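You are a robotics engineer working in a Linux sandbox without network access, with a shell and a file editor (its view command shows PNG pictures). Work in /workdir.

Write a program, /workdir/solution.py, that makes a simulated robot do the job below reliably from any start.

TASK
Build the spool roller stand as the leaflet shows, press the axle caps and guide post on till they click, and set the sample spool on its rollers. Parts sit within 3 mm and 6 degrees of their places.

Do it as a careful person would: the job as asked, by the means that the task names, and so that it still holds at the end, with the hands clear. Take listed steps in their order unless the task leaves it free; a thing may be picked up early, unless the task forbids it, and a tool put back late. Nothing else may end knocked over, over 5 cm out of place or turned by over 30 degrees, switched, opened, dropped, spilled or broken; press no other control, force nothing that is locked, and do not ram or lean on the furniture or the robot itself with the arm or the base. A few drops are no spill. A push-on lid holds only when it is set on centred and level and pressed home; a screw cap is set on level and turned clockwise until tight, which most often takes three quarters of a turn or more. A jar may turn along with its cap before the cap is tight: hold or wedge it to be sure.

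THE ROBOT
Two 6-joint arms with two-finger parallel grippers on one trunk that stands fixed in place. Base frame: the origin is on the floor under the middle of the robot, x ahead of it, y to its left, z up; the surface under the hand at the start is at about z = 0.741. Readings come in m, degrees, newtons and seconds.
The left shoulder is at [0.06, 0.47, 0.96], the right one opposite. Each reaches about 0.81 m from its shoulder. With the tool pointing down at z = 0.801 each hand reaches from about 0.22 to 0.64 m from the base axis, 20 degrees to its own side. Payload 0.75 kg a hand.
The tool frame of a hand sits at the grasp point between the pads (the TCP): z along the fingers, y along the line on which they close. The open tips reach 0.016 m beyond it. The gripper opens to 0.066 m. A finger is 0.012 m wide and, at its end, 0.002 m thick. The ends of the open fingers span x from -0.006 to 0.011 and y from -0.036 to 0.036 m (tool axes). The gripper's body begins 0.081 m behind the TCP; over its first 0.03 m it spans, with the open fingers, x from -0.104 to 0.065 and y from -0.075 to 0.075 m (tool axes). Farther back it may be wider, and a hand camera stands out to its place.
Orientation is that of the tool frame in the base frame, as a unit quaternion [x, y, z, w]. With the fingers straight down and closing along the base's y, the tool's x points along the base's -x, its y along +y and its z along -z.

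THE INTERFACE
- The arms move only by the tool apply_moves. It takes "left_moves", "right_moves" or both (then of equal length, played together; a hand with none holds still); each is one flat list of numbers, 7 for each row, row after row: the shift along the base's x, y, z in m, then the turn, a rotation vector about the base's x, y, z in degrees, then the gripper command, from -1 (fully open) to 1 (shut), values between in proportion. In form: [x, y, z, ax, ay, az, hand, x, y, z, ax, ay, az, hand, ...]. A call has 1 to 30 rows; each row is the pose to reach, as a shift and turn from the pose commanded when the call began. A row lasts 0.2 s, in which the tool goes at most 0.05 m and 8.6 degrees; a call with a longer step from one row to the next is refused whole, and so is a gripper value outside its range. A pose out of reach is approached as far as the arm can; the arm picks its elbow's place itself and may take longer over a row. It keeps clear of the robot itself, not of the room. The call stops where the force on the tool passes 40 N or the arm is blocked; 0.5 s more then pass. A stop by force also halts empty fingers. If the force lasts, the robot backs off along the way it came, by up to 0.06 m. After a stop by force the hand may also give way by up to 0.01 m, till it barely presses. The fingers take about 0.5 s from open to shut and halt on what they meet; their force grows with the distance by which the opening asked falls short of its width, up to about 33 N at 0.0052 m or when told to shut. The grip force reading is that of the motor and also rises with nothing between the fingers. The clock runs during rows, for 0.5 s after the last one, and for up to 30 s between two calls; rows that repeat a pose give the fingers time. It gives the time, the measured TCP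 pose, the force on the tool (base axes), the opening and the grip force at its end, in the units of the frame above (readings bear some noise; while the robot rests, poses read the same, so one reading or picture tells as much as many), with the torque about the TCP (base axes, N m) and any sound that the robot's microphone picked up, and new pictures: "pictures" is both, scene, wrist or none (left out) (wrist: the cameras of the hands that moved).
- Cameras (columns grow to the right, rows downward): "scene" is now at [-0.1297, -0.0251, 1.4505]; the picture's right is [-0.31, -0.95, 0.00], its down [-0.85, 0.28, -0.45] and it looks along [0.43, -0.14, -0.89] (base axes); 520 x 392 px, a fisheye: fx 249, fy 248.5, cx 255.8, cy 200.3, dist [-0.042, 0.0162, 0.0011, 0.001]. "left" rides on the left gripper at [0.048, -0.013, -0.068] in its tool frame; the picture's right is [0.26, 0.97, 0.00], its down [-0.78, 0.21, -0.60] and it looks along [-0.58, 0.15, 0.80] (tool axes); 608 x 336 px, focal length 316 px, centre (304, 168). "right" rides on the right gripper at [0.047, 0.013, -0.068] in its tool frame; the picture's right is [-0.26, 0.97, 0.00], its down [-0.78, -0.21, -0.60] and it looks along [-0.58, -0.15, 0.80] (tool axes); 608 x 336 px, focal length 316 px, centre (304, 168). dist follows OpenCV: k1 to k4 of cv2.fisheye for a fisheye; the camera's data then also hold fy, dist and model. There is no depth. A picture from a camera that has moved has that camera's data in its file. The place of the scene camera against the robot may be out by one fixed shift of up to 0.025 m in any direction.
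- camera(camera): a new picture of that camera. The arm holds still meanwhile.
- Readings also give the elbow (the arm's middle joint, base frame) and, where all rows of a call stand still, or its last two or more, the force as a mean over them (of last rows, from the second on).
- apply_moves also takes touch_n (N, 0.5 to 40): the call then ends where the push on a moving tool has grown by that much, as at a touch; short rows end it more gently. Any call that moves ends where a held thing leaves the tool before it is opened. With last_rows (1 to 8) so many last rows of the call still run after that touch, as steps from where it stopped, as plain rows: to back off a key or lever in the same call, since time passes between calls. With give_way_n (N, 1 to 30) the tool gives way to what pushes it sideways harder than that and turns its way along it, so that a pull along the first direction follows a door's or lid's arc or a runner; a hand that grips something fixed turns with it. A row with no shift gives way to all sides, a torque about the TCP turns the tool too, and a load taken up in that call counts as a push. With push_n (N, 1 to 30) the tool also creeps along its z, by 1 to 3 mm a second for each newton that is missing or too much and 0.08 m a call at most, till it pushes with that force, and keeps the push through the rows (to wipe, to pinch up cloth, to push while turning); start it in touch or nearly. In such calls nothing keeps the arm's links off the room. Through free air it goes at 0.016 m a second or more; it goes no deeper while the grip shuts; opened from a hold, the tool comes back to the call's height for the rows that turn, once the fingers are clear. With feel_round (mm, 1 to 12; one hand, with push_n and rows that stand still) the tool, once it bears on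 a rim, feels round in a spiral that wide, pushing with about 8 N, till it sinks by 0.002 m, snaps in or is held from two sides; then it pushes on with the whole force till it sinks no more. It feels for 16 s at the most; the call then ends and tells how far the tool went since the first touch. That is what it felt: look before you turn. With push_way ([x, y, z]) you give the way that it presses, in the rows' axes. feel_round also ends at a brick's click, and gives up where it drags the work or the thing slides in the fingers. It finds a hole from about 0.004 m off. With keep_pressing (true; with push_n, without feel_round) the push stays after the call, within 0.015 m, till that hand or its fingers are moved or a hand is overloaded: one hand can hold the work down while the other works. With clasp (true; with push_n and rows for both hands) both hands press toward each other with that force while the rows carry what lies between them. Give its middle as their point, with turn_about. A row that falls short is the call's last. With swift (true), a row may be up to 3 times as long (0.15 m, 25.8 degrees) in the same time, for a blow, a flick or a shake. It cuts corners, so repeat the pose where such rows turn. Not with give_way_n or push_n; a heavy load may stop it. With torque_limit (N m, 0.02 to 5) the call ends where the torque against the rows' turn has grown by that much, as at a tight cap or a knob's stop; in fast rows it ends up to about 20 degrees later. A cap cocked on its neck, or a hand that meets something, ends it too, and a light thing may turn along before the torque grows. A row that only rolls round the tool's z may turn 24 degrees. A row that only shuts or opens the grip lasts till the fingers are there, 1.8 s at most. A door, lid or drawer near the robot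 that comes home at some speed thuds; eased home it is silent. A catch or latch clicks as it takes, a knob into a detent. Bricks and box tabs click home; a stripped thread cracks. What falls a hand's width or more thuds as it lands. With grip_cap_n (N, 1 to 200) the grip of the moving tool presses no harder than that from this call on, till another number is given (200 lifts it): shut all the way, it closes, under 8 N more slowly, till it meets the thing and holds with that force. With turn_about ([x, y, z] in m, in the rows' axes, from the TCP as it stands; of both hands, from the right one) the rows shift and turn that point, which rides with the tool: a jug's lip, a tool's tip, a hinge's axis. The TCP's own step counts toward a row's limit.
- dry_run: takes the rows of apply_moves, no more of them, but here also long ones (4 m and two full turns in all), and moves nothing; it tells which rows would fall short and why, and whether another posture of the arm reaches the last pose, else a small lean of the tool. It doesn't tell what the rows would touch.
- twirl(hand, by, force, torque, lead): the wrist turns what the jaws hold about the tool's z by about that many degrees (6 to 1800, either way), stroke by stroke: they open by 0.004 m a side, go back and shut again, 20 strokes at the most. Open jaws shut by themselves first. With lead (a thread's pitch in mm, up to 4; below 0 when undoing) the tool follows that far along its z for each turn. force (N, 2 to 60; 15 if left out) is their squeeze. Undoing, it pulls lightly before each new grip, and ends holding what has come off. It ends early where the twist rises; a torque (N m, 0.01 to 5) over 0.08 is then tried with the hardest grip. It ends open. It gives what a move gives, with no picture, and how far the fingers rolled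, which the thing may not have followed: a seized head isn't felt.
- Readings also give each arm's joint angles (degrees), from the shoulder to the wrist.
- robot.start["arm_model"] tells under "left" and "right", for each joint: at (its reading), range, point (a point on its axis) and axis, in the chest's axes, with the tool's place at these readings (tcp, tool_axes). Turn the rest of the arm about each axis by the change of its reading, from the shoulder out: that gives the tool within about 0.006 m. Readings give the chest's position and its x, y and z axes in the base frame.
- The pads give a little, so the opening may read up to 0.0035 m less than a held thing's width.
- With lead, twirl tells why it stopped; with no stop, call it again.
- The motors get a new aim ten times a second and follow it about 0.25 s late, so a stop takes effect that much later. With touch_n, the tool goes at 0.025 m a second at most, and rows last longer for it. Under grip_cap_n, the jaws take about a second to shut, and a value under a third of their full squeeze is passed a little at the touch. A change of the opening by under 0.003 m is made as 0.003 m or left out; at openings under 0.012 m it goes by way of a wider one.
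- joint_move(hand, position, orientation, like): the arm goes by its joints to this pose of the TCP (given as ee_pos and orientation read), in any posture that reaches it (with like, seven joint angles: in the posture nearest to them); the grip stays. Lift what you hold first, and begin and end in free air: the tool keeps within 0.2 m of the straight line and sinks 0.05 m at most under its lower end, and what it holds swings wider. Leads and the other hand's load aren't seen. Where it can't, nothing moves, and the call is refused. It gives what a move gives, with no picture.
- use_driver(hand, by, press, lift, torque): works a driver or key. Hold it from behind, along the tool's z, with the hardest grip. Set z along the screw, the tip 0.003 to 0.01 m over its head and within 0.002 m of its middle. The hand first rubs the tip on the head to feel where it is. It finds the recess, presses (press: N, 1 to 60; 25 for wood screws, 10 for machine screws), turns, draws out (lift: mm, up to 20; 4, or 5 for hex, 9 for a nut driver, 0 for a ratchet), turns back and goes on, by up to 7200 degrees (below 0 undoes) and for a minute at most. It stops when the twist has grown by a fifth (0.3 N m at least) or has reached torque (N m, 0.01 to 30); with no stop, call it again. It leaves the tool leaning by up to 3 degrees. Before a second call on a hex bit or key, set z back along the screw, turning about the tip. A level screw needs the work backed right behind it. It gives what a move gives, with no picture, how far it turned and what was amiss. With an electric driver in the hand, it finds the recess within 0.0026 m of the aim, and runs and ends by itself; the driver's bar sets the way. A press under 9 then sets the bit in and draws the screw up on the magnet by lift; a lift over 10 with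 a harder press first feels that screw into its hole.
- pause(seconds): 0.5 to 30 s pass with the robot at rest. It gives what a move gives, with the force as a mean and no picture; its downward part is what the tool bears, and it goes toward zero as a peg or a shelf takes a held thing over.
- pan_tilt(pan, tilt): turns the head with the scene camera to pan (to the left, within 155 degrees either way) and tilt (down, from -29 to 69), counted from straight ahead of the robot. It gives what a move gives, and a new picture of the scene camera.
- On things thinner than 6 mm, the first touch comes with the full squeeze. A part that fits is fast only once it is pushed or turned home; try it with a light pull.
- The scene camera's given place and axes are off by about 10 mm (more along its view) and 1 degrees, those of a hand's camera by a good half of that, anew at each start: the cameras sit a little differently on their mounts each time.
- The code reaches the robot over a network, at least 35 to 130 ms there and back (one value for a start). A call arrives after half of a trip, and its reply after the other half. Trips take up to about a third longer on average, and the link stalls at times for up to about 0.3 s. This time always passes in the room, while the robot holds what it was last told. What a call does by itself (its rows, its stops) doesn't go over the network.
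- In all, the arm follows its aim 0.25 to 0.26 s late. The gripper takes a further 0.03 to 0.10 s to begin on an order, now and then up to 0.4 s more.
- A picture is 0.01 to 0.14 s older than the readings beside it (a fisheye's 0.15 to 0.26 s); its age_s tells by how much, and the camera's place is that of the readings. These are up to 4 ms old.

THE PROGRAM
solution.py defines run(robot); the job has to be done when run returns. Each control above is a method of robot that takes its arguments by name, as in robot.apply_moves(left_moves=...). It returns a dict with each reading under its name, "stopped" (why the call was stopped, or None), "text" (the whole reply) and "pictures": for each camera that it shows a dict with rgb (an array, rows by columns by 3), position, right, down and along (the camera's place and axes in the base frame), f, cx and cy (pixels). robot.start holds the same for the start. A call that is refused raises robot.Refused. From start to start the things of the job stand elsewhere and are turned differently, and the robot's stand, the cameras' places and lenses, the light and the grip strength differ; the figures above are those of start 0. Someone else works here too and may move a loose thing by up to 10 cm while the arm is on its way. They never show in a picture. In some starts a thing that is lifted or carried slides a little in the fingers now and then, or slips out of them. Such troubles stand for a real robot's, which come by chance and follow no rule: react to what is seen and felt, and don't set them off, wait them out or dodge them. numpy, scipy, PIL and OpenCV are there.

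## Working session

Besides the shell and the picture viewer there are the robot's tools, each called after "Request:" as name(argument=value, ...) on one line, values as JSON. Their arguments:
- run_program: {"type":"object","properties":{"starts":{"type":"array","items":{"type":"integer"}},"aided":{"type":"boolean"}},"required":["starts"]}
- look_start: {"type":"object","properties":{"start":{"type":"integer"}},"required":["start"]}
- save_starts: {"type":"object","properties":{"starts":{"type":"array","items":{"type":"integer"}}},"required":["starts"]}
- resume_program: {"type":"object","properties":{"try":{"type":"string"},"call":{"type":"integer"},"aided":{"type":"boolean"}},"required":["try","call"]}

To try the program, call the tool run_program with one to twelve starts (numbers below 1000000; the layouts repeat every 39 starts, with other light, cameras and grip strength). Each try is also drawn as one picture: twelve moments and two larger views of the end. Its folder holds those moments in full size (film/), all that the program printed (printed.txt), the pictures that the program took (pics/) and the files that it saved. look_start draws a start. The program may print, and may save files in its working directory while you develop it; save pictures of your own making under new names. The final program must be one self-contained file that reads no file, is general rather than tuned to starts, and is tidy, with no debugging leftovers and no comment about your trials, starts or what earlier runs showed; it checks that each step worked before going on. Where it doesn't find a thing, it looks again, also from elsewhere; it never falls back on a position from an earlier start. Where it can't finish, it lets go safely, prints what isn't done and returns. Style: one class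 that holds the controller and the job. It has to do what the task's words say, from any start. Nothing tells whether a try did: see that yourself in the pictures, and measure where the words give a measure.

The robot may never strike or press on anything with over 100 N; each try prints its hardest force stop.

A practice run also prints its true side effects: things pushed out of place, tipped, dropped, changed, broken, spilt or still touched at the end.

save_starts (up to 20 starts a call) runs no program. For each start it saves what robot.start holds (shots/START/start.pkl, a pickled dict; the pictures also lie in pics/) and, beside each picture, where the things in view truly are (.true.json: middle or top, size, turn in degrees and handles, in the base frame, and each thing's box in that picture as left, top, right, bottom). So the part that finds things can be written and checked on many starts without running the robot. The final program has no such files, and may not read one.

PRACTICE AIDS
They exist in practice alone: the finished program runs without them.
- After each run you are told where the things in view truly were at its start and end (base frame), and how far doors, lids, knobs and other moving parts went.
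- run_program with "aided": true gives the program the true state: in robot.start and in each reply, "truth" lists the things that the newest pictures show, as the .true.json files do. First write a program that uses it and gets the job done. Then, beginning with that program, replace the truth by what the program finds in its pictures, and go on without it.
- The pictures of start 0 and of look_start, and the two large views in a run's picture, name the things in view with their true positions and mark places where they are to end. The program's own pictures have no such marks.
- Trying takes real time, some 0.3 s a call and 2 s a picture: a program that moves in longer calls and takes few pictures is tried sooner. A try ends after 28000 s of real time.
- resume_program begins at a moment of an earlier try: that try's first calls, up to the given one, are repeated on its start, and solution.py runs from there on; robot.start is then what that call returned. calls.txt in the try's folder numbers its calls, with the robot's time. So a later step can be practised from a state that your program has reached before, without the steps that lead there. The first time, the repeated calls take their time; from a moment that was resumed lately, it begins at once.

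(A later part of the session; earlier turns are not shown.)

```bash
cd /workdir && cat src/50_vision.py
```

```text
# ---------------------------------------------------------------- seeing

HUES = {'yellow': (30, 64, 0.5), 'orange': (-8, 26, 0.5), 'purple': (255, 315, 0.35),
        'green': (68, 135, 0.4), 'blue': (195, 240, 0.35)}
PALETTE = ['nothing', *HUES, 'black', 'grey', 'steel', 'unseen']
TINTS = {'yellow': (0.5, 0.5, -1.1), 'orange': (1.0, -0.6, -0.5), 'purple': (0.9, -2.1, 1.1),
         'green': (-0.4, 1.1, -0.8), 'blue': (-1.6, 0.0, 1.5), 'black': (-0.15, -0.2, -0.15)}


def make_view(rgb, camera, focal, centre):
    """A pinhole picture, balanced so that the table is white, with the camera's pose."""
    rgb = rgb.astype(np.float32)
    sample = rgb[::4, ::4].reshape(-1, 3)
    greys = sample[np.ptp(sample, axis=1) <= 0.35 * sample.max(1)]
    white = greys[greys.sum(1) >= np.percentile(greys.sum(1), 70)].mean(0) if len(greys) else 255
    rgb /= white + 1
    return Record(rgb=rgb, camera=camera, focal=focal, centre=np.array(centre), hidden=np.zeros(rgb.shape[:2], bool),
                  grain=np.median(np.abs(np.diff(rgb.mean(2)))))


def has_colour(rgb, colour, strictness=1):
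    """Which pixels show one of the parts' colours."""
    hue, saturation, value = np.moveaxis(cv2.cvtColor(np.maximum(rgb, 0), cv2.COLOR_RGB2HSV), -1, 0)
    if colour == 'black':
        return (value < 0.45) & (saturation * value < 0.08)
    low, high, least = HUES[colour]
    return ((hue - low) % 360 < high - low) & (saturation > least * strictness) & (saturation * value > 0.07)


def project(view, points):
    """Pixels and depths of points."""
    local = apply(inv(view.camera), points)
    return local[..., :2] / np.maximum(local[..., 2:], 2 * MM) * view.focal + view.centre, local[..., 2]


def backproject(view, pixel, height):
    """The point at a height that a pixel shows."""
    ray = view.camera[:3, :3] @ np.r_[(np.asarray(pixel) - view.centre) / view.focal, 1]
    return view.camera[:3, 3] + ray * (height - view.camera[2, 3]) / min(ray[2], -0.05)


def render(view, bodies):
    """A picture of (shape, pose) bodies, later ones in front: for each pixel its number in PALETTE."""
    image = np.zeros(view.hidden.shape, np.uint8)
    for shape, T in bodies:
        solids = [(*project(view, apply(T, corners)), paint) for corners, paint in zip(shape.solids, shape.colours)]
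        for pixels, depths, paint in sorted(solids, key=lambda solid: -solid[1].mean()):
            if depths.mean() > 0:
                outline = cv2.convexHull(np.round(pixels * 8).astype(np.int32))
                cv2.fillConvexPoly(image, outline, PALETTE.index(paint), cv2.LINE_8, 3)
    return image


def hollowness(view, T):
    """How unlike its rim the middle of a cap's front looks."""
    rings = np.array([np.insert(polygon(radius), 0, 7, axis=1) for radius in (1, 2, 3, 5.8, 6.6)]) * MM
    pixels = np.float32(project(view, apply(T, rings))[0])
    shades = np.log(0.01 + cv2.remap(cv2.GaussianBlur(view.rgb.mean(2), (0, 0), 1.5), pixels, None, cv2.INTER_LINEAR))
    return np.abs(shades[:3] - np.median(shades[3:])).mean()


def placed(group, T):
    return [(shape, T @ offset) for shape, offset in group]


def grown(mask, pixels):
    disc = cv2.getStructuringElement(cv2.MORPH_ELLIPSE, (2 * pixels + 1,) * 2)
    return cv2.dilate(mask.astype(np.uint8), disc) > 0


def unobstructed(view, points, bodies):
    """Which points lie in the picture with neither a finger nor another thing in front."""
    pixels, depths = project(view, points)
    free = (depths > 0.01) & (pixels > 3).all(1) & (pixels < np.array(view.hidden.shape[::-1]) - 4).all(1)
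    free[free] = ~view.hidden[tuple(np.round(pixels[free, ::-1]).astype(int).T)]
    eye = view.camera[:3, 3]
    rays = unit(points - eye)
    for shape, T in bodies:
        near = free & (norm(np.cross(rays, T[:3, 3] - eye), axis=1) < shape.radius)
        if near.any():
            free[near] = cast(shape, apply(inv(T), eye), apply(inv(T), points[near])) > 0.99
    return free


def visible_edges(view, shape, T, bodies):
    """The edge points of a shape that a view should show, each with the outward direction in the picture."""
    eye = apply(inv(T), view.camera[:3, 3])
    sight = unit(eye - shape.points)
    one, other = (shape.faces * sight).sum(2)
    outline = one * other < 0
    crease = (one > 0.15) & (other > 0.15) & ((shape.faces[0] * shape.faces[1]).sum(1) < 0.85)
    index = np.flatnonzero(outline | crease)
    index = index[unobstructed(view, apply(T, shape.points[index]), bodies)]
    index = index[cast(shape, eye, shape.points[index]) > 0.995]
    points = shape.points[index]
    outward = unit(np.cross(sight[index], shape.runs[index]))
    outward *= np.sign((outward * (shape.faces[0] + shape.faces[1] * outline[:, None])[index]).sum(1) + 1e-9)[:, None]
    pixel = outward * norm(points - eye, axis=1)[:, None] / view.focal
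    outer = outline[index]
    for apart in 1, 3.5:
        outer[outer] = np.isinf(cast(shape, eye, (points + apart * pixel)[outer]))
    outer = np.where(shape.paint[index] == 'blue', other[index] > 0.35, outer)
    here, onward, beside = project(view, apply(T, [points, points + shape.spacing * shape.runs[index], points + pixel]))[0]
    across = unit((onward - here)[:, ::-1] * [1, -1])
    across *= np.sign((across * (beside - here)).sum(1))[:, None]
    size = np.minimum(norm(onward - here, axis=1) / 2, 1) * (shape.paint[index] != 'unseen')
    return Record(points=points, across=across, size=size, outer=outer, paint=shape.paint[index])


def find_edges(view, edges, T, reach):
    """Where the picture shows each edge point, within so many pixels across it, and how much that counts."""
    pixels = project(view, apply(T, edges.points))[0]
    if not len(pixels):
        return pixels, np.zeros(0)
    offsets = np.arange(-reach - 2, reach + 2.1, 0.5)
    grid = (pixels[:, None] + edges.across[:, None] * offsets[:, None]).astype(np.float32)
    lines = cv2.remap(view.rgb, grid[..., 0], grid[..., 1], cv2.INTER_CUBIC, borderMode=cv2.BORDER_REPLICATE)
    drops = lines[:, 2:-4] - lines[:, 4:-2]
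    strength = np.abs(drops.mean(2))
    worth = np.where(edges.outer, 1.0, 0.3 * (reach < 3.5)) * edges.size
    for colour in TINTS.keys() & set(edges.paint):
        own = (edges.paint == colour) & edges.outer
        if own.any():
            inside = has_colour(lines[own], colour, 0.6)[:, :-6] | (colour == 'black')
            strength[own] = (drops[own] @ np.float32(TINTS[colour])) * inside
    strength *= cv2.remap(np.uint8(~view.hidden), grid[:, 3:-3, 0], grid[:, 3:-3, 1], cv2.INTER_NEAREST)
    before, here, after = strength[:, :-2], strength[:, 1:-1], strength[:, 2:]
    offsets = offsets[4:-4]
    peaks = here * (here >= before) * (here >= after)
    best = np.arange(len(peaks)), np.argmax(peaks * np.exp(-0.5 * (offsets / reach) ** 2), axis=1)
    between = (before - after)[best] / ((before - 2 * here + after)[best] - 1e-9)
    found = pixels + edges.across * (offsets[best[1]] + 0.25 * np.clip(between, -1, 1))[:, None]
    return found, worth * (peaks[best] > max(0.025, 4 * view.grain))


def edge_equations(view, edges, T, found):
    """The misfit of edge points in pixels, and its change with a shift and turn of the shape."""
    points = apply(T, edges.points)
    pixels, depths = project(view, points)
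    slope = np.c_[edges.across * view.focal, -(edges.across * (pixels - view.centre)).sum(1)] / depths[:, None]
    slope = slope @ view.camera[:3, :3].T
    return ((pixels - found) * edges.across).sum(1), np.c_[slope, np.cross(points - T[:3, 3], slope)]


def fit(sights, guess, prior, reaches, jolt=np.zeros(6)):
    """Fits one pose to sights: a view, the group of bodies that it shows, and others that may be in the way."""
    T = moved(guess, jolt)
    for reach in reaches:
        matches = []
        for view, group, others in sights:
            for number, (shape, offset) in enumerate(group):
                edges = visible_edges(view, shape, T @ offset, [*others, *placed(group[:number] + group[number + 1:], T)])
                edges.points, edges.own = apply(offset, edges.points), number == 0
                matches.append((view, edges, *find_edges(view, edges, T, reach)))
        worth = np.concatenate([match[3] for match in matches])
        for _ in range(4):
            misfit, rows = map(np.concatenate, zip(*[edge_equations(v, e, T, found) for v, e, found, _ in matches]))
            weights = worth / (1 + (4 * misfit / reach) ** 2) / (reach / 2) ** 2
            information = rows.T @ (rows * weights[:, None])
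            T = moved(T, -np.linalg.solve(information + prior, rows.T @ (weights * misfit) + prior @ gap(guess, T)))
    counted, own = np.hstack([np.outer((1, edges.own), edges.outer * edges.size) for _, edges, _, _ in matches])
    agreeing = (worth > 0) & (np.abs(misfit) < 1)
    support = max(agreeing @ counted / max(counted.sum(), 1), agreeing @ own / (own.sum() + 20))
    return Record(pose=T, information=information, shown=counted.sum(), support=support)


def certainty(spreads, T=np.eye(4), axes=None):
    """The inverse covariance of pose T from three spreads in millimetres and three in degrees.

    They count along the base's axes, or along and about the axes of the given frame.
    """
    rows = np.eye(6)
    if axes is not None:
        rows[:3, 3:] = np.cross(axes[:3, 3] - T[:3, 3], np.eye(3))
        rows = np.kron(np.eye(2), axes[:3, :3].T) @ rows
    rows /= (np.array(spreads) * np.repeat([MM, DEG], 3))[:, None]
    return rows.T @ rows


def search(view, group, poses, reach, seen, painted):
    """Slides each pose over the table by up to so many pixels, till the group's colours best cover the picture's."""
    margin, results = reach + 8, []
    seen = np.pad(seen, margin).astype(np.float32)
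    painted = {colour: np.pad(mask, margin) * seen for colour, mask in painted.items()}
    for T in poses:
        image = render(view, placed(group, T))
        x, y, w, h = cv2.boundingRect(image)
        if w < 2:
            continue
        window = np.s_[y:y + h + 2 * margin, x:x + w + 2 * margin]
        both, either = 0, 1
        for colour, mask in painted.items():
            stamp = np.pad(image[y:y + h, x:x + w] == PALETTE.index(colour), 8)
            common, shown, around = (cv2.matchTemplate(a[window], b.astype(np.float32), cv2.TM_CCORR)
                                     for a, b in ((mask, stamp), (seen, stamp), (mask, grown(stamp, 8))))
            both, either = both + common, either + 0.8 * shown + 0.2 * float(stamp.sum()) + around - common
        _, overlap, _, shift = cv2.minMaxLoc(both / either)
        middle = backproject(view, project(view, T[:3, 3])[0] + shift - reach, T[2, 3])
        results.append(Record(overlap=overlap, pose=pose(middle - T[:3, 3]) @ T))
    return sorted(results, key=lambda result: -result.overlap)


def detect(view, kind, group, rests, table, others):
    """Poses on the table that would explain the patches of a thing's colour in a view, the best first."""
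    colours = TINTS.keys() & {paint for shape, _ in group for paint in shape.colours}
    painted = {colour: has_colour(view.rgb, colour) for colour in colours}
    seen = ~view.hidden & ~grown(render(view, others) == PALETTE.index(kind.colour), 4)
    middle = np.vstack([apply(offset, corners) for shape, offset in group
                        for corners, paint in zip(shape.solids, shape.colours) if paint == kind.colour]).mean(0)
    apart = 40 if kind is BEARING_RACK else 3
    count, patches = cv2.connectedComponents(np.uint8(grown(painted[kind.colour] & seen, apart)))
    patches, results = patches * (painted[kind.colour] & seen), []
    for number, rest in product(np.argsort(-np.bincount(patches.ravel(), minlength=count)[1:])[:12] + 1, rests):
        pixels = np.argwhere(patches == number)[:, ::-1]
        point = backproject(view, pixels.mean(0), table + apply(rest, middle)[2])
        poses = pose(point) @ turns(Z, 36) @ pose(-apply(rest, middle)) @ rest
        areas = [(render(view, placed(group, T)) == PALETTE.index(kind.colour)).sum() for T in poses[::5]]
        if norm(point[:2]) < 0.9 and max(8, 0.25 * min(areas)) < len(pixels) < 2.5 * max(areas):
            found = [result for result in search(view, group, poses, 12 + apart, seen, painted) if result.overlap > 0.4]
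            for _ in range(3):
                results += found[:1]
                found = [result for result in found if norm(gap(result.pose, found[0].pose)[3:]) > 45 * DEG]
    return sorted(results, key=lambda result: -result.overlap)


def solve_offsets(arms, sights):
    """The joint offsets under which all sights show one level base; also their certainty, the base and the misfit."""
    first = sights[0]
    base = twist(forward(first.arm.side, first.reading + first.arm.offset) @ first.base)
    guess = np.r_[arms[0].offset, arms[1].offset, base[[0, 1, 2, 5]]]
    prior, state = block_diag(arms[0].sureness, arms[1].sureness, np.zeros((4, 4))), guess.copy()
    for round_ in range(8):
        base, normal, pull, misfits = pose(state[12:15], Z * state[15]), prior.copy(), prior @ (state - guess), []
        for sight in sights:
            side, columns = sight.arm.side, np.arange(6) + 6 * HANDS.index(sight.arm.side)
            q, rows = sight.reading + state[columns], np.zeros((6, 16))
            error = gap(base, forward(side, q) @ sight.base)
            rows[:, columns], rows[:, 12:] = jacobian(side, q, base[:3, 3]), -np.eye(6)[:, [0, 1, 2, 5]]
            weight = inv(inv(sight.information) + inv(certainty((0.3, 0.3, 0.3, 0.15, 0.15, 0.15))))
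            weight /= 1 + (round_ > 2) * error @ weight @ error / 30
            normal, pull = normal + rows.T @ weight @ rows, pull + rows.T @ weight @ error
            misfits.append(norm(error[:2]))
        state -= np.linalg.solve(normal, pull)
    spread = inv(normal)
    return state[:12].reshape(2, 6), [inv(spread[k:k + 6, k:k + 6]) for k in (0, 6)], base, max(misfits)
```

```bash
cd /workdir && ./build.sh && cat > /tmp/a.py <<'E'
exec(open('/workdir/tools/ofit.py').read())
import inspect
src=open('/workdir/src/50_vision.py').read(); exec(src[src.index('def solve_offsets'):].replace('max(misfits)','np.array(misfits)'))
for run in '094_start18','094_start1','094_start8','094_start6':
    L=load(run); b=Builder(Record(start=L['start'])); seen=[]
    ev=[l.split() for l in open(f'/workdir/runs/{run}/ev.txt')]; first=[i for i,e in enumerate(ev) if 'calibrate_arms' in e][0]
    for e in ev[first:]:
        if e[2]=='sfit' and float(e[6].split('/')[0])>.8 and len(seen)<12:
            f=L['fits'][int(e[3])]; c,side,cam,tool,w=f['views'][0]
            p=L['calls'][c][2]['pictures'][side]; v=make_view(p['rgb'],cam,p['f'],(p['cx']-.5,p['cy']-.5)); v.hidden=grown(render(v,[(finger_shape(round(w/MM,1)),tool)]),3)
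            r=fit([(v,[(BASE.shape,np.eye(4))],[])],f['pose'],ANYHOW,(2,2))
            seen.append(Record(arm=b.arms[side],reading=inverse(side,tool),base=inv(tool)@r.pose,information=r.information))
        if len(seen)==12: break
    o,s,B,m=solve_offsets(list(b.arms.values()),seen); print(run,o/DEG,m/MM)
E
python3 /tmp/a.py
```

```text
094_start18 [[ 0.57  0.07 -0.64 -0.52 -2.16  1.23]
 [ 0.41 -0.46 -0.14 -1.07 -3.55  1.12]] [0.41 0.81 0.27 0.48 0.95 0.37 0.76 0.34 0.37 2.22 0.53 2.88]
094_start1 [[-0.06  0.13  0.2   0.15  0.74 -1.75]
 [ 0.    0.06  0.33 -0.48  1.25 -3.03]] [0.92 0.56 0.48 0.31 0.38 0.89 0.55 0.33 0.08 0.37 0.39 0.68]
094_start8 [[ 0.05  0.23 -0.23  0.76  1.16 -1.95]
 [-1.64 -0.26  0.12  4.94  0.08  2.78]] [0.14 0.51 1.49 2.47 0.69 0.38 0.74 1.18 0.21 0.41 0.81 1.17]
094_start6 [[-0.22  0.26 -0.05  1.07 -2.47  1.3 ]
 [-0.54 -0.09 -0.06  1.53 -2.34  4.97]] [0.41 0.51 0.99 0.48 0.55 0.2  0.41 0.34 0.81 0.22 0.21 0.5 ]
```

```bash
cd /workdir && cat > /tmp/e.py <<'E'
exec(open('/workdir/tools/ed.py').read())
sub('base, max(misfits)','base, np.percentile(misfits, 70)')
sub('if misfit < 2.5 * MM:','if misfit < 1.8 * MM:')
sub('''def vice(hook''','''def tilts(point, closing, width, beyond=0, spare=9, ways=(1, -1)):
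    """Grips that turn a fallen part by a right angle. The hand can lean farther to its camera's side."""
    return [grip for way in ways
            for grip in pinches(point, closing, width, (38 * way, -52 * way), beyond, 2, spare, [way])]


def vice(hook''')
sub('''rests=[at(z=3.5, turn=Y * 90), at(z=11)], alike=ROUND,
    grips=[grip for beyond, cost in ((-5, 0), (-6, 0.3), (-7, 1))
           for grip in pinches((0, 0, 0), X, 7, [0], beyond, cost, ways=[1])])''','''rests=[at(z=11), at(z=3.5, turn=Y * 90)], alike=ROUND,
    grips=[grip for beyond, cost in ((-5, 0), (-6, 0.3), (-7, 1))
           for grip in pinches((0, 0, 0), X, 7, [0], beyond, cost, ways=[1])] + tilts((0, 0, -5), Y, 22, -2.5, ways=[1]))''')
sub('range(-45, 46, 10), 3))','range(-45, 46, 10), 3) + tilts((0, 0, -1.5), Y, 19.5))')
sub('''range(-50, 51, 10), spare=14))''','''range(-50, 51, 10), spare=14)
    + tilts((0, 0, -8), X, 12, spare=12) + tilts((0, 0, -8), Y, 12, spare=12))''')
sub('at(0, -67, 38.5)','at(0, -67, 39.3)'); sub('at(0, 20, 96)','at(0, 20, 94.6)')
sub('pinches((0, -67, 76), Y, 0, range(-20, 21, 10), spare=0)','prods((0, -67, 76))')
sub('''def vice(hook''','''def prods(point):
    """The ways to set shut fingers on a point from above."""
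    return pinches(point, Y, 0, range(-20, 21, 10), spare=0)


def vice(hook''')
sub('at(0, y, 23), Z, 18)','at(0, y, 23), Z, 18, presses=prods((0, y, 38)))')
sub('''def collide(''','''def engulfs(shape, T, point, margin):
    """Whether a point lies within a margin of a shape at a pose."""
    return touches(shape, apply(inv(T), [point]), margin)


def collide(''')
sub('if not touches(shape, apply(inv(T), [point]), 10 * MM)]','if not engulfs(shape, T, point, 10 * MM)]')
sub('''        guesses = [guess for guess in guesses
                   if not any(touches(shape, apply(inv(T), [guess.pose[:3, 3]]), MM) for shape, T in self.fence)]
        fits = []
        for guess in guesses[:9]:
''','''        guesses = [guess for guess in guesses if not any(engulfs(*body, guess.pose[:3, 3], MM) for body in self.fence)]
        fits = []
        for guess in guesses[:9]:
            middle = guess.pose[:3, 3]
            if any(engulfs(*body, np.r_[middle[:2], self.table + PLATE], MM) for body in self.bodies(thing)):
                middle[:] = backproject(view, project(view, middle)[0], middle[2] + PLATE)
''')
sub('''OPEN = 66
''','''OPEN = 66
PLATE = 3.6 * MM
''')
sub('''        self.robot, self.table, self.things, self.fence, self.snaps = robot, 0.741, [], [(TRUNK, np.eye(4))], 0
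        self.base, self.parts, self.outline, self.done = None, [], None, 0
''','''        self.robot, self.table, self.things, self.fence = robot, 0.741, [], [(TRUNK, np.eye(4))]
        self.base, self.parts, self.outline, self.done, self.clicked = None, [], None, 0, False
''')
sub('''    def read(self, reply):
        self.reply = reply
        self.snaps += 'snap' in reply['text'] or 'click' in reply['text']
''','''    def listen(self, reply):
        self.clicked |= 'snap' in reply['text'] or 'click' in reply['text']
        return reply

    def read(self, reply):
        self.reply = self.listen(reply)
''')
sub("picture = self.robot.camera(camera=arm.side)['pictures']","picture = self.listen(self.robot.camera(camera=arm.side))['pictures']")
sub(', pressed=False, snapped=False)',', presses=0)')
sub('''        way, snaps = self.base.pose[:3, :3] @ step.way, self.snaps
''','''        way = self.base.pose[:3, :3] @ step.way
''')
sub('out > end and self.snaps == snaps and stalls < (9 if helper and limit > 12 else 1)','out > end and not self.clicked and stalls < (9 if helper and limit > 12 else 1)')
fn('press_cap','''
    def press_cap(self, plan):
        """Squeezes a cap toward the roller's flange, harder and harder till it clicks."""
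        arm, shut = self.hook(plan), plan.grip.shut
        while not self.clicked and arm.opening > shut / MM - 14 and arm.width > shut - 4 * MM:
            self.set_fingers(arm, arm.opening - 3.2)
            print('dbg vice', round(self.reply[arm.side + '_grip_force']), round((arm.width - plan.grip.shut) / MM, 1))
        if arm.width < shut - 4 * MM:
            self.ease_off()
            self.glide(arm, arm.pose @ pose(-Z * 15 * MM), free=False)
        elif not self.clicked:
            self.brace(arm, 1.5 * arm.push[:3] + 10 * self.base.pose[:3, 0])
        self.release(arm)
''')
fn('press_post','''
    def press_down(self, step, plan, out):
        """Presses on top of a part with shut fingers, till it clicks or sinks no further."""
        arm = self.arms[plan.side]
        self.reach_for(arm, plan.grip)
        self.approach(arm, self.base.pose @ pose(Z * out) @ plan.grip.tool)
        self.feed(arm, step, plan.grip.tool, -12 * MM, 32 if step.kind is POST else 16)
        self.release(arm)
''')
sub('''        press = self.press_axle if step.kind is AXLE else self.press_cap if step.kind is CAP else self.press_post
        left = press(plan, out)
        self.parts[number].pose[:3, 3] = apply(self.base.pose, step.seat[:3, 3] + step.way * left)
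''','''        self.parts[number].presses, left = self.parts[number].presses + 1, 0
        if step.kind is AXLE:
            left = self.press_axle(plan, out)
        elif step.kind is CAP:
            self.press_cap(plan)
        else:
            self.press_down(step, plan, out)
        self.parts[number].pose[:3, 3] = apply(self.base.pose, step.seat[:3, 3] + step.way * left)
''')
sub('(7 if step.presses else 2.7) * MM and askew < 12 * DEG','(7 if step.short else 2.7) * MM and askew < 12 * DEG')
sub('''            if len(views) > 1 and self.recheck(thing, views[-2:], slack):
''','''            found = len(views) > 1 and self.recheck(thing, views[-2:], slack)
            if found and (found.support > 0.62 or thing.kind is not CAP):
''')
fn('mount','''
    def restore(self, numbers):
        """Presses those of these steps' parts home again that have worked out of their seats."""
        for number in numbers:
            out = self.seating(number)
            self.parts[number].on, self.parts[number].lost = self.base, False
            if (1.2 if STEPS[number].kind is AXLE else 2) * MM < out < np.inf:
                self.press_home(number, out)

    def mount(self, number):
        """Looks at how far a step has got and does the next thing that it needs; tells whether it is done."""
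        step, thing = STEPS[number], self.parts[number]
        if thing.lost and not self.clicked:
            self.refind(thing)
        out = self.seating(number)
        if step.kind in (CAP, POST) and self.clicked:
            thing.on, thing.lost = self.base, False
            return True
        if step.kind not in (CAP, POST) and out < 2.5 * MM:
            return True
        if self.effort(number, self.base.pose, self.supply(number), 6) > 6:
            self.stage_base()
        self.make_room(self.base.pose)
        if thing.presses or step.kind is SPOOL and thing.on is not self.base:
            self.restore(step.relies)
        if out > step.caught:
            self.put_in(number)
        else:
            self.press_home(number, out)
        return False
''')
sub('''def make_step(kind, seat, way, depth, nose=0 * X, short=0, presses=(), holds=(), ratchets=()):''','''def make_step(kind, seat, way, depth, nose=0 * X, short=0, caught=0, presses=(), relies=(), holds=(), ratchets=()):''')
sub('''    go so far short of its seat. One of the presses then drives it home, helped by one of the ratchets.
''','''    go so far short of its seat. Once it is caught, one of the presses drives it home, helped by one of
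    the ratchets. It relies on the parts of some earlier steps staying in their seats.
''')
sub('''                  presses=presses, holds=holds, ratchets=ratchets)''','''                  caught=caught * MM, presses=presses, relies=relies, holds=holds, ratchets=ratchets)''')
sub('''-52 * X, 18, head_vices(y), pocket_holds(y),
                flange_vices(y, -38.5, 8)) for y in ROWS),''','''-52 * X, 18, 20.7, head_vices(y), [4 + row], pocket_holds(y),
                flange_vices(y, -38.5, 8)) for row, y in enumerate(ROWS)),''')
sub('''4 * X, 1, flange_vices(y, -58.5, 0)) for y in ROWS),''','''4 * X, 1, 7, flange_vices(y, -58.5, 0), [4 + row, 6 + row])
      for row, y in enumerate(ROWS)),''')
sub('-33 * Z, 1, prods','-33 * Z, 1, 9, prods'); sub('Z, 10)]','Z, 10, relies=[4, 5])]')
sub('if plan and step.presses:','if plan and step.caught:')
fn('persist','''
    def persist(self, action, tries):
        """Repeats an action while it reports that it is not through, clearing up after each mishap."""
        trouble = None
        for _ in range(tries):
            try:
                if trouble:
                    self.free_hands()
                if trouble and self.parts:
                    self.confirm(self.base)
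                trouble = None
                if action() is not False:
                    return
            except (RuntimeError, self.robot.Refused) as error:
                trouble = error
                print('trouble:', self.done, error)
        raise RuntimeError(trouble or 'it does not go home')
''')
fn('prepare','''
    def prepare(self):
        self.persist(self.survey, 3)
        self.persist(self.stage_base, 4)
        self.persist(partial(self.calibrate_arms, 0.2, 0.08, 4), 2)

    def stand_back(self):
        self.free_hands()
        for arm in self.arms.values():
            self.park(arm)
''')
fn('build','''
    def build(self):
        try:
            self.prepare()
            while self.done < len(STEPS):
                self.persist(partial(self.mount, self.done), 11)
                self.done, self.clicked = self.done + 1, False
        except RuntimeError as error:
            print('Not mounted:', ', '.join(step.kind.name for step in STEPS[self.done:]), '-', error)
        try:
            self.persist(self.stand_back, 3)
        except RuntimeError as error:
            print('Not clear: the hands -', error)
''')
sub('''        for arm in self.arms.values():
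            self.anchor(arm)
            self.park(arm)''','''        del self.things[:], self.fence[1:]
        for arm in self.arms.values():
            self.anchor(arm)
            self.park(arm)''')
fsub('/workdir/tools/hook.py',"t.pressed = False; vars(t).setdefault('snapped', False)","t.presses = 0")
E
python3 /tmp/e.py && ./build.sh && cat > /tmp/a.py <<'E'
exec(open('/workdir/tools/ofit.py').read())
for step,rest,yaw in (0,1,0),(8,1,20),(8,2,50),(10,1,30),(10,1,150),(10,2,100),(10,2,260),(4,1,0),(6,0,40):
    b=state('094_start6',min(step,9)); b.done=step; t=b.parts[step]; t.on=None; t.pose=pose((.37,-.1,b.table),Z*yaw*DEG)@t.kind.rests[rest]
    b.move_to_spot=lambda th,T: print('  spot',(twist(T)/U6).round(),end='')
    t0=time.time(); s=b.pick_station(t); p=choose_grip(s); d=choose_grip(s,b.step_station(step,b.base.pose)); print(t.kind.name,rest,p and round(p.cost,1),d and round(d.cost,1),end='')
    b.bring_within_reach(t,b.step_station(step,b.base.pose)); print(' ',round(time.time()-t0))
E
timeout 550 python3 /tmp/a.py
```

```text
bearing 1 2.5 None  spot [ 440. -140.  749.    0.    0.  150.]  2
axle cap 1 0.9 None  spot [420. 280. 746.  -0.  -0. -90.]  1
axle cap 2 None None  1
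guide post 1 2.5 None  spot [360. 120. 771.   0.   0.   0.]  1
guide post 1 None None  1
guide post 2 0.5 1.5  0
guide post 2 0.9 1.7  0
roller 1 0.5 1.6  0
axle 0 0.3 4.0  0
```

```bash
cd /workdir && cat > /tmp/a2.py <<'E'
exec(open('/workdir/tools/ofit.py').read())
for k,n in (BEARING,2),(CAP,4),(POST,8):
  for r in k.rests:
    o=[]
    for g in k.grips[-n:]:
        T=min((r@A@g.tool for A in k.alike),key=lambda T:T[2,2])
        if T[2,2]<-.5: o.append((round(np.degrees(np.arccos(-T[2,2]))),'cam-down' if T[2,0]<0 else 'br-down',[round(apply(T,s.corners)[:,2].min()/MM,1) for s in hand_shapes(g.opening)]))
    print(k.name,str(o).replace('np.float64',''))
E
python3 /tmp/a2.py
```

```text
bearing [(38, 'br-down', [(4.9), (12.5)]), (52, 'cam-down', [(3.6), (6.3)])]
bearing [(52, 'cam-down', [(1.1), (3.8)]), (38, 'br-down', [(2.4), (10.0)])]
axle cap [(38, 'br-down', [(3.9), (11.5)]), (52, 'cam-down', [(3.0), (5.8)]), (38, 'br-down', [(3.9), (11.5)]), (52, 'cam-down', [(3.0), (5.8)])]
axle cap [(38, 'br-down', [(3.9), (11.5)]), (52, 'cam-down', [(3.0), (5.8)])]
axle cap [(52, 'cam-down', [(3.0), (5.8)]), (38, 'br-down', [(3.9), (11.5)])]
guide post [(38, 'br-down', [(22.4), (30.0)]), (52, 'cam-down', [(21.5), (24.3)]), (38, 'br-down', [(22.4), (30.0)]), (52, 'cam-down', [(21.5), (24.3)]), (38, 'br-down', [(22.4), (30.0)]), (52, 'cam-down', [(21.5), (24.3)]), (38, 'br-down', [(22.4), (30.0)]), (52, 'cam-down', [(21.5), (24.3)])]
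guide post [(52, 'cam-down', [(2.0), (4.8)]), (38, 'br-down', [(2.9), (10.5)]), (52, 'cam-down', [(2.0), (4.8)]), (38, 'br-down', [(2.9), (10.5)])]
guide post [(48, 'cam-down', [(4.0), (13.6)]), (34, 'br-down', [(5.0), (22.4)]), (48, 'cam-down', [(4.0), (13.6)]), (34, 'br-down', [(5.0), (22.4)])]
```

```bash
cd /workdir && cat > /tmp/a.py <<'E'
exec(open('/workdir/tools/ofit.py').read())
for step,rest in (0,1),(8,1),(8,2),(10,1):
    b=state('094_start6',min(step,9)); b.done=step; t=b.parts[step]; t.on=None; print(t.kind.name,rest,end=': ')
    for k,(x,y) in enumerate([(-65,-20),(-65,60),(-80,20),(65,-20),(80,60),(130,0),(140,-50),(-60,-67),(0,-95)]):
        t.pose=b.base.pose@at(x,y,0,Z*k*47)@t.kind.rests[rest]; p=choose_grip(b.pick_station(t)); print(p and round(p.cost,1),end=' ')
    print()
E
timeout 550 python3 /tmp/a.py
```

```text
bearing 1: 2.5 2.6 2.5 2.6 2.6 2.5 2.5 2.5 None 
axle cap 1: 1.1 None 2.5 None None 0.8 0.9 0.9 None 
axle cap 2: 3.0 None 2.5 None None 2.5 2.5 2.5 None 
guide post 1: None None None None None None None None None 
```

```bash
cd /workdir && for d in runs/094_*; do tail -1 $d/printed.txt; stat -c %y $d/ev.txt; done; nproc; ./build.sh
```

```text
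1330 calls 116 pics 1824.9 s; real 2043
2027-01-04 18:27:55.446084648 +0000
173 calls 46 pics 404.2 s; real 252
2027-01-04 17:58:04.627050045 +0000
1667 calls 146 pics 2341.3 s; real 2871
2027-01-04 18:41:43.394917123 +0000
1087 calls 106 pics 1587.8 s; real 1797
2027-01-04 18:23:49.948375945 +0000
2
```

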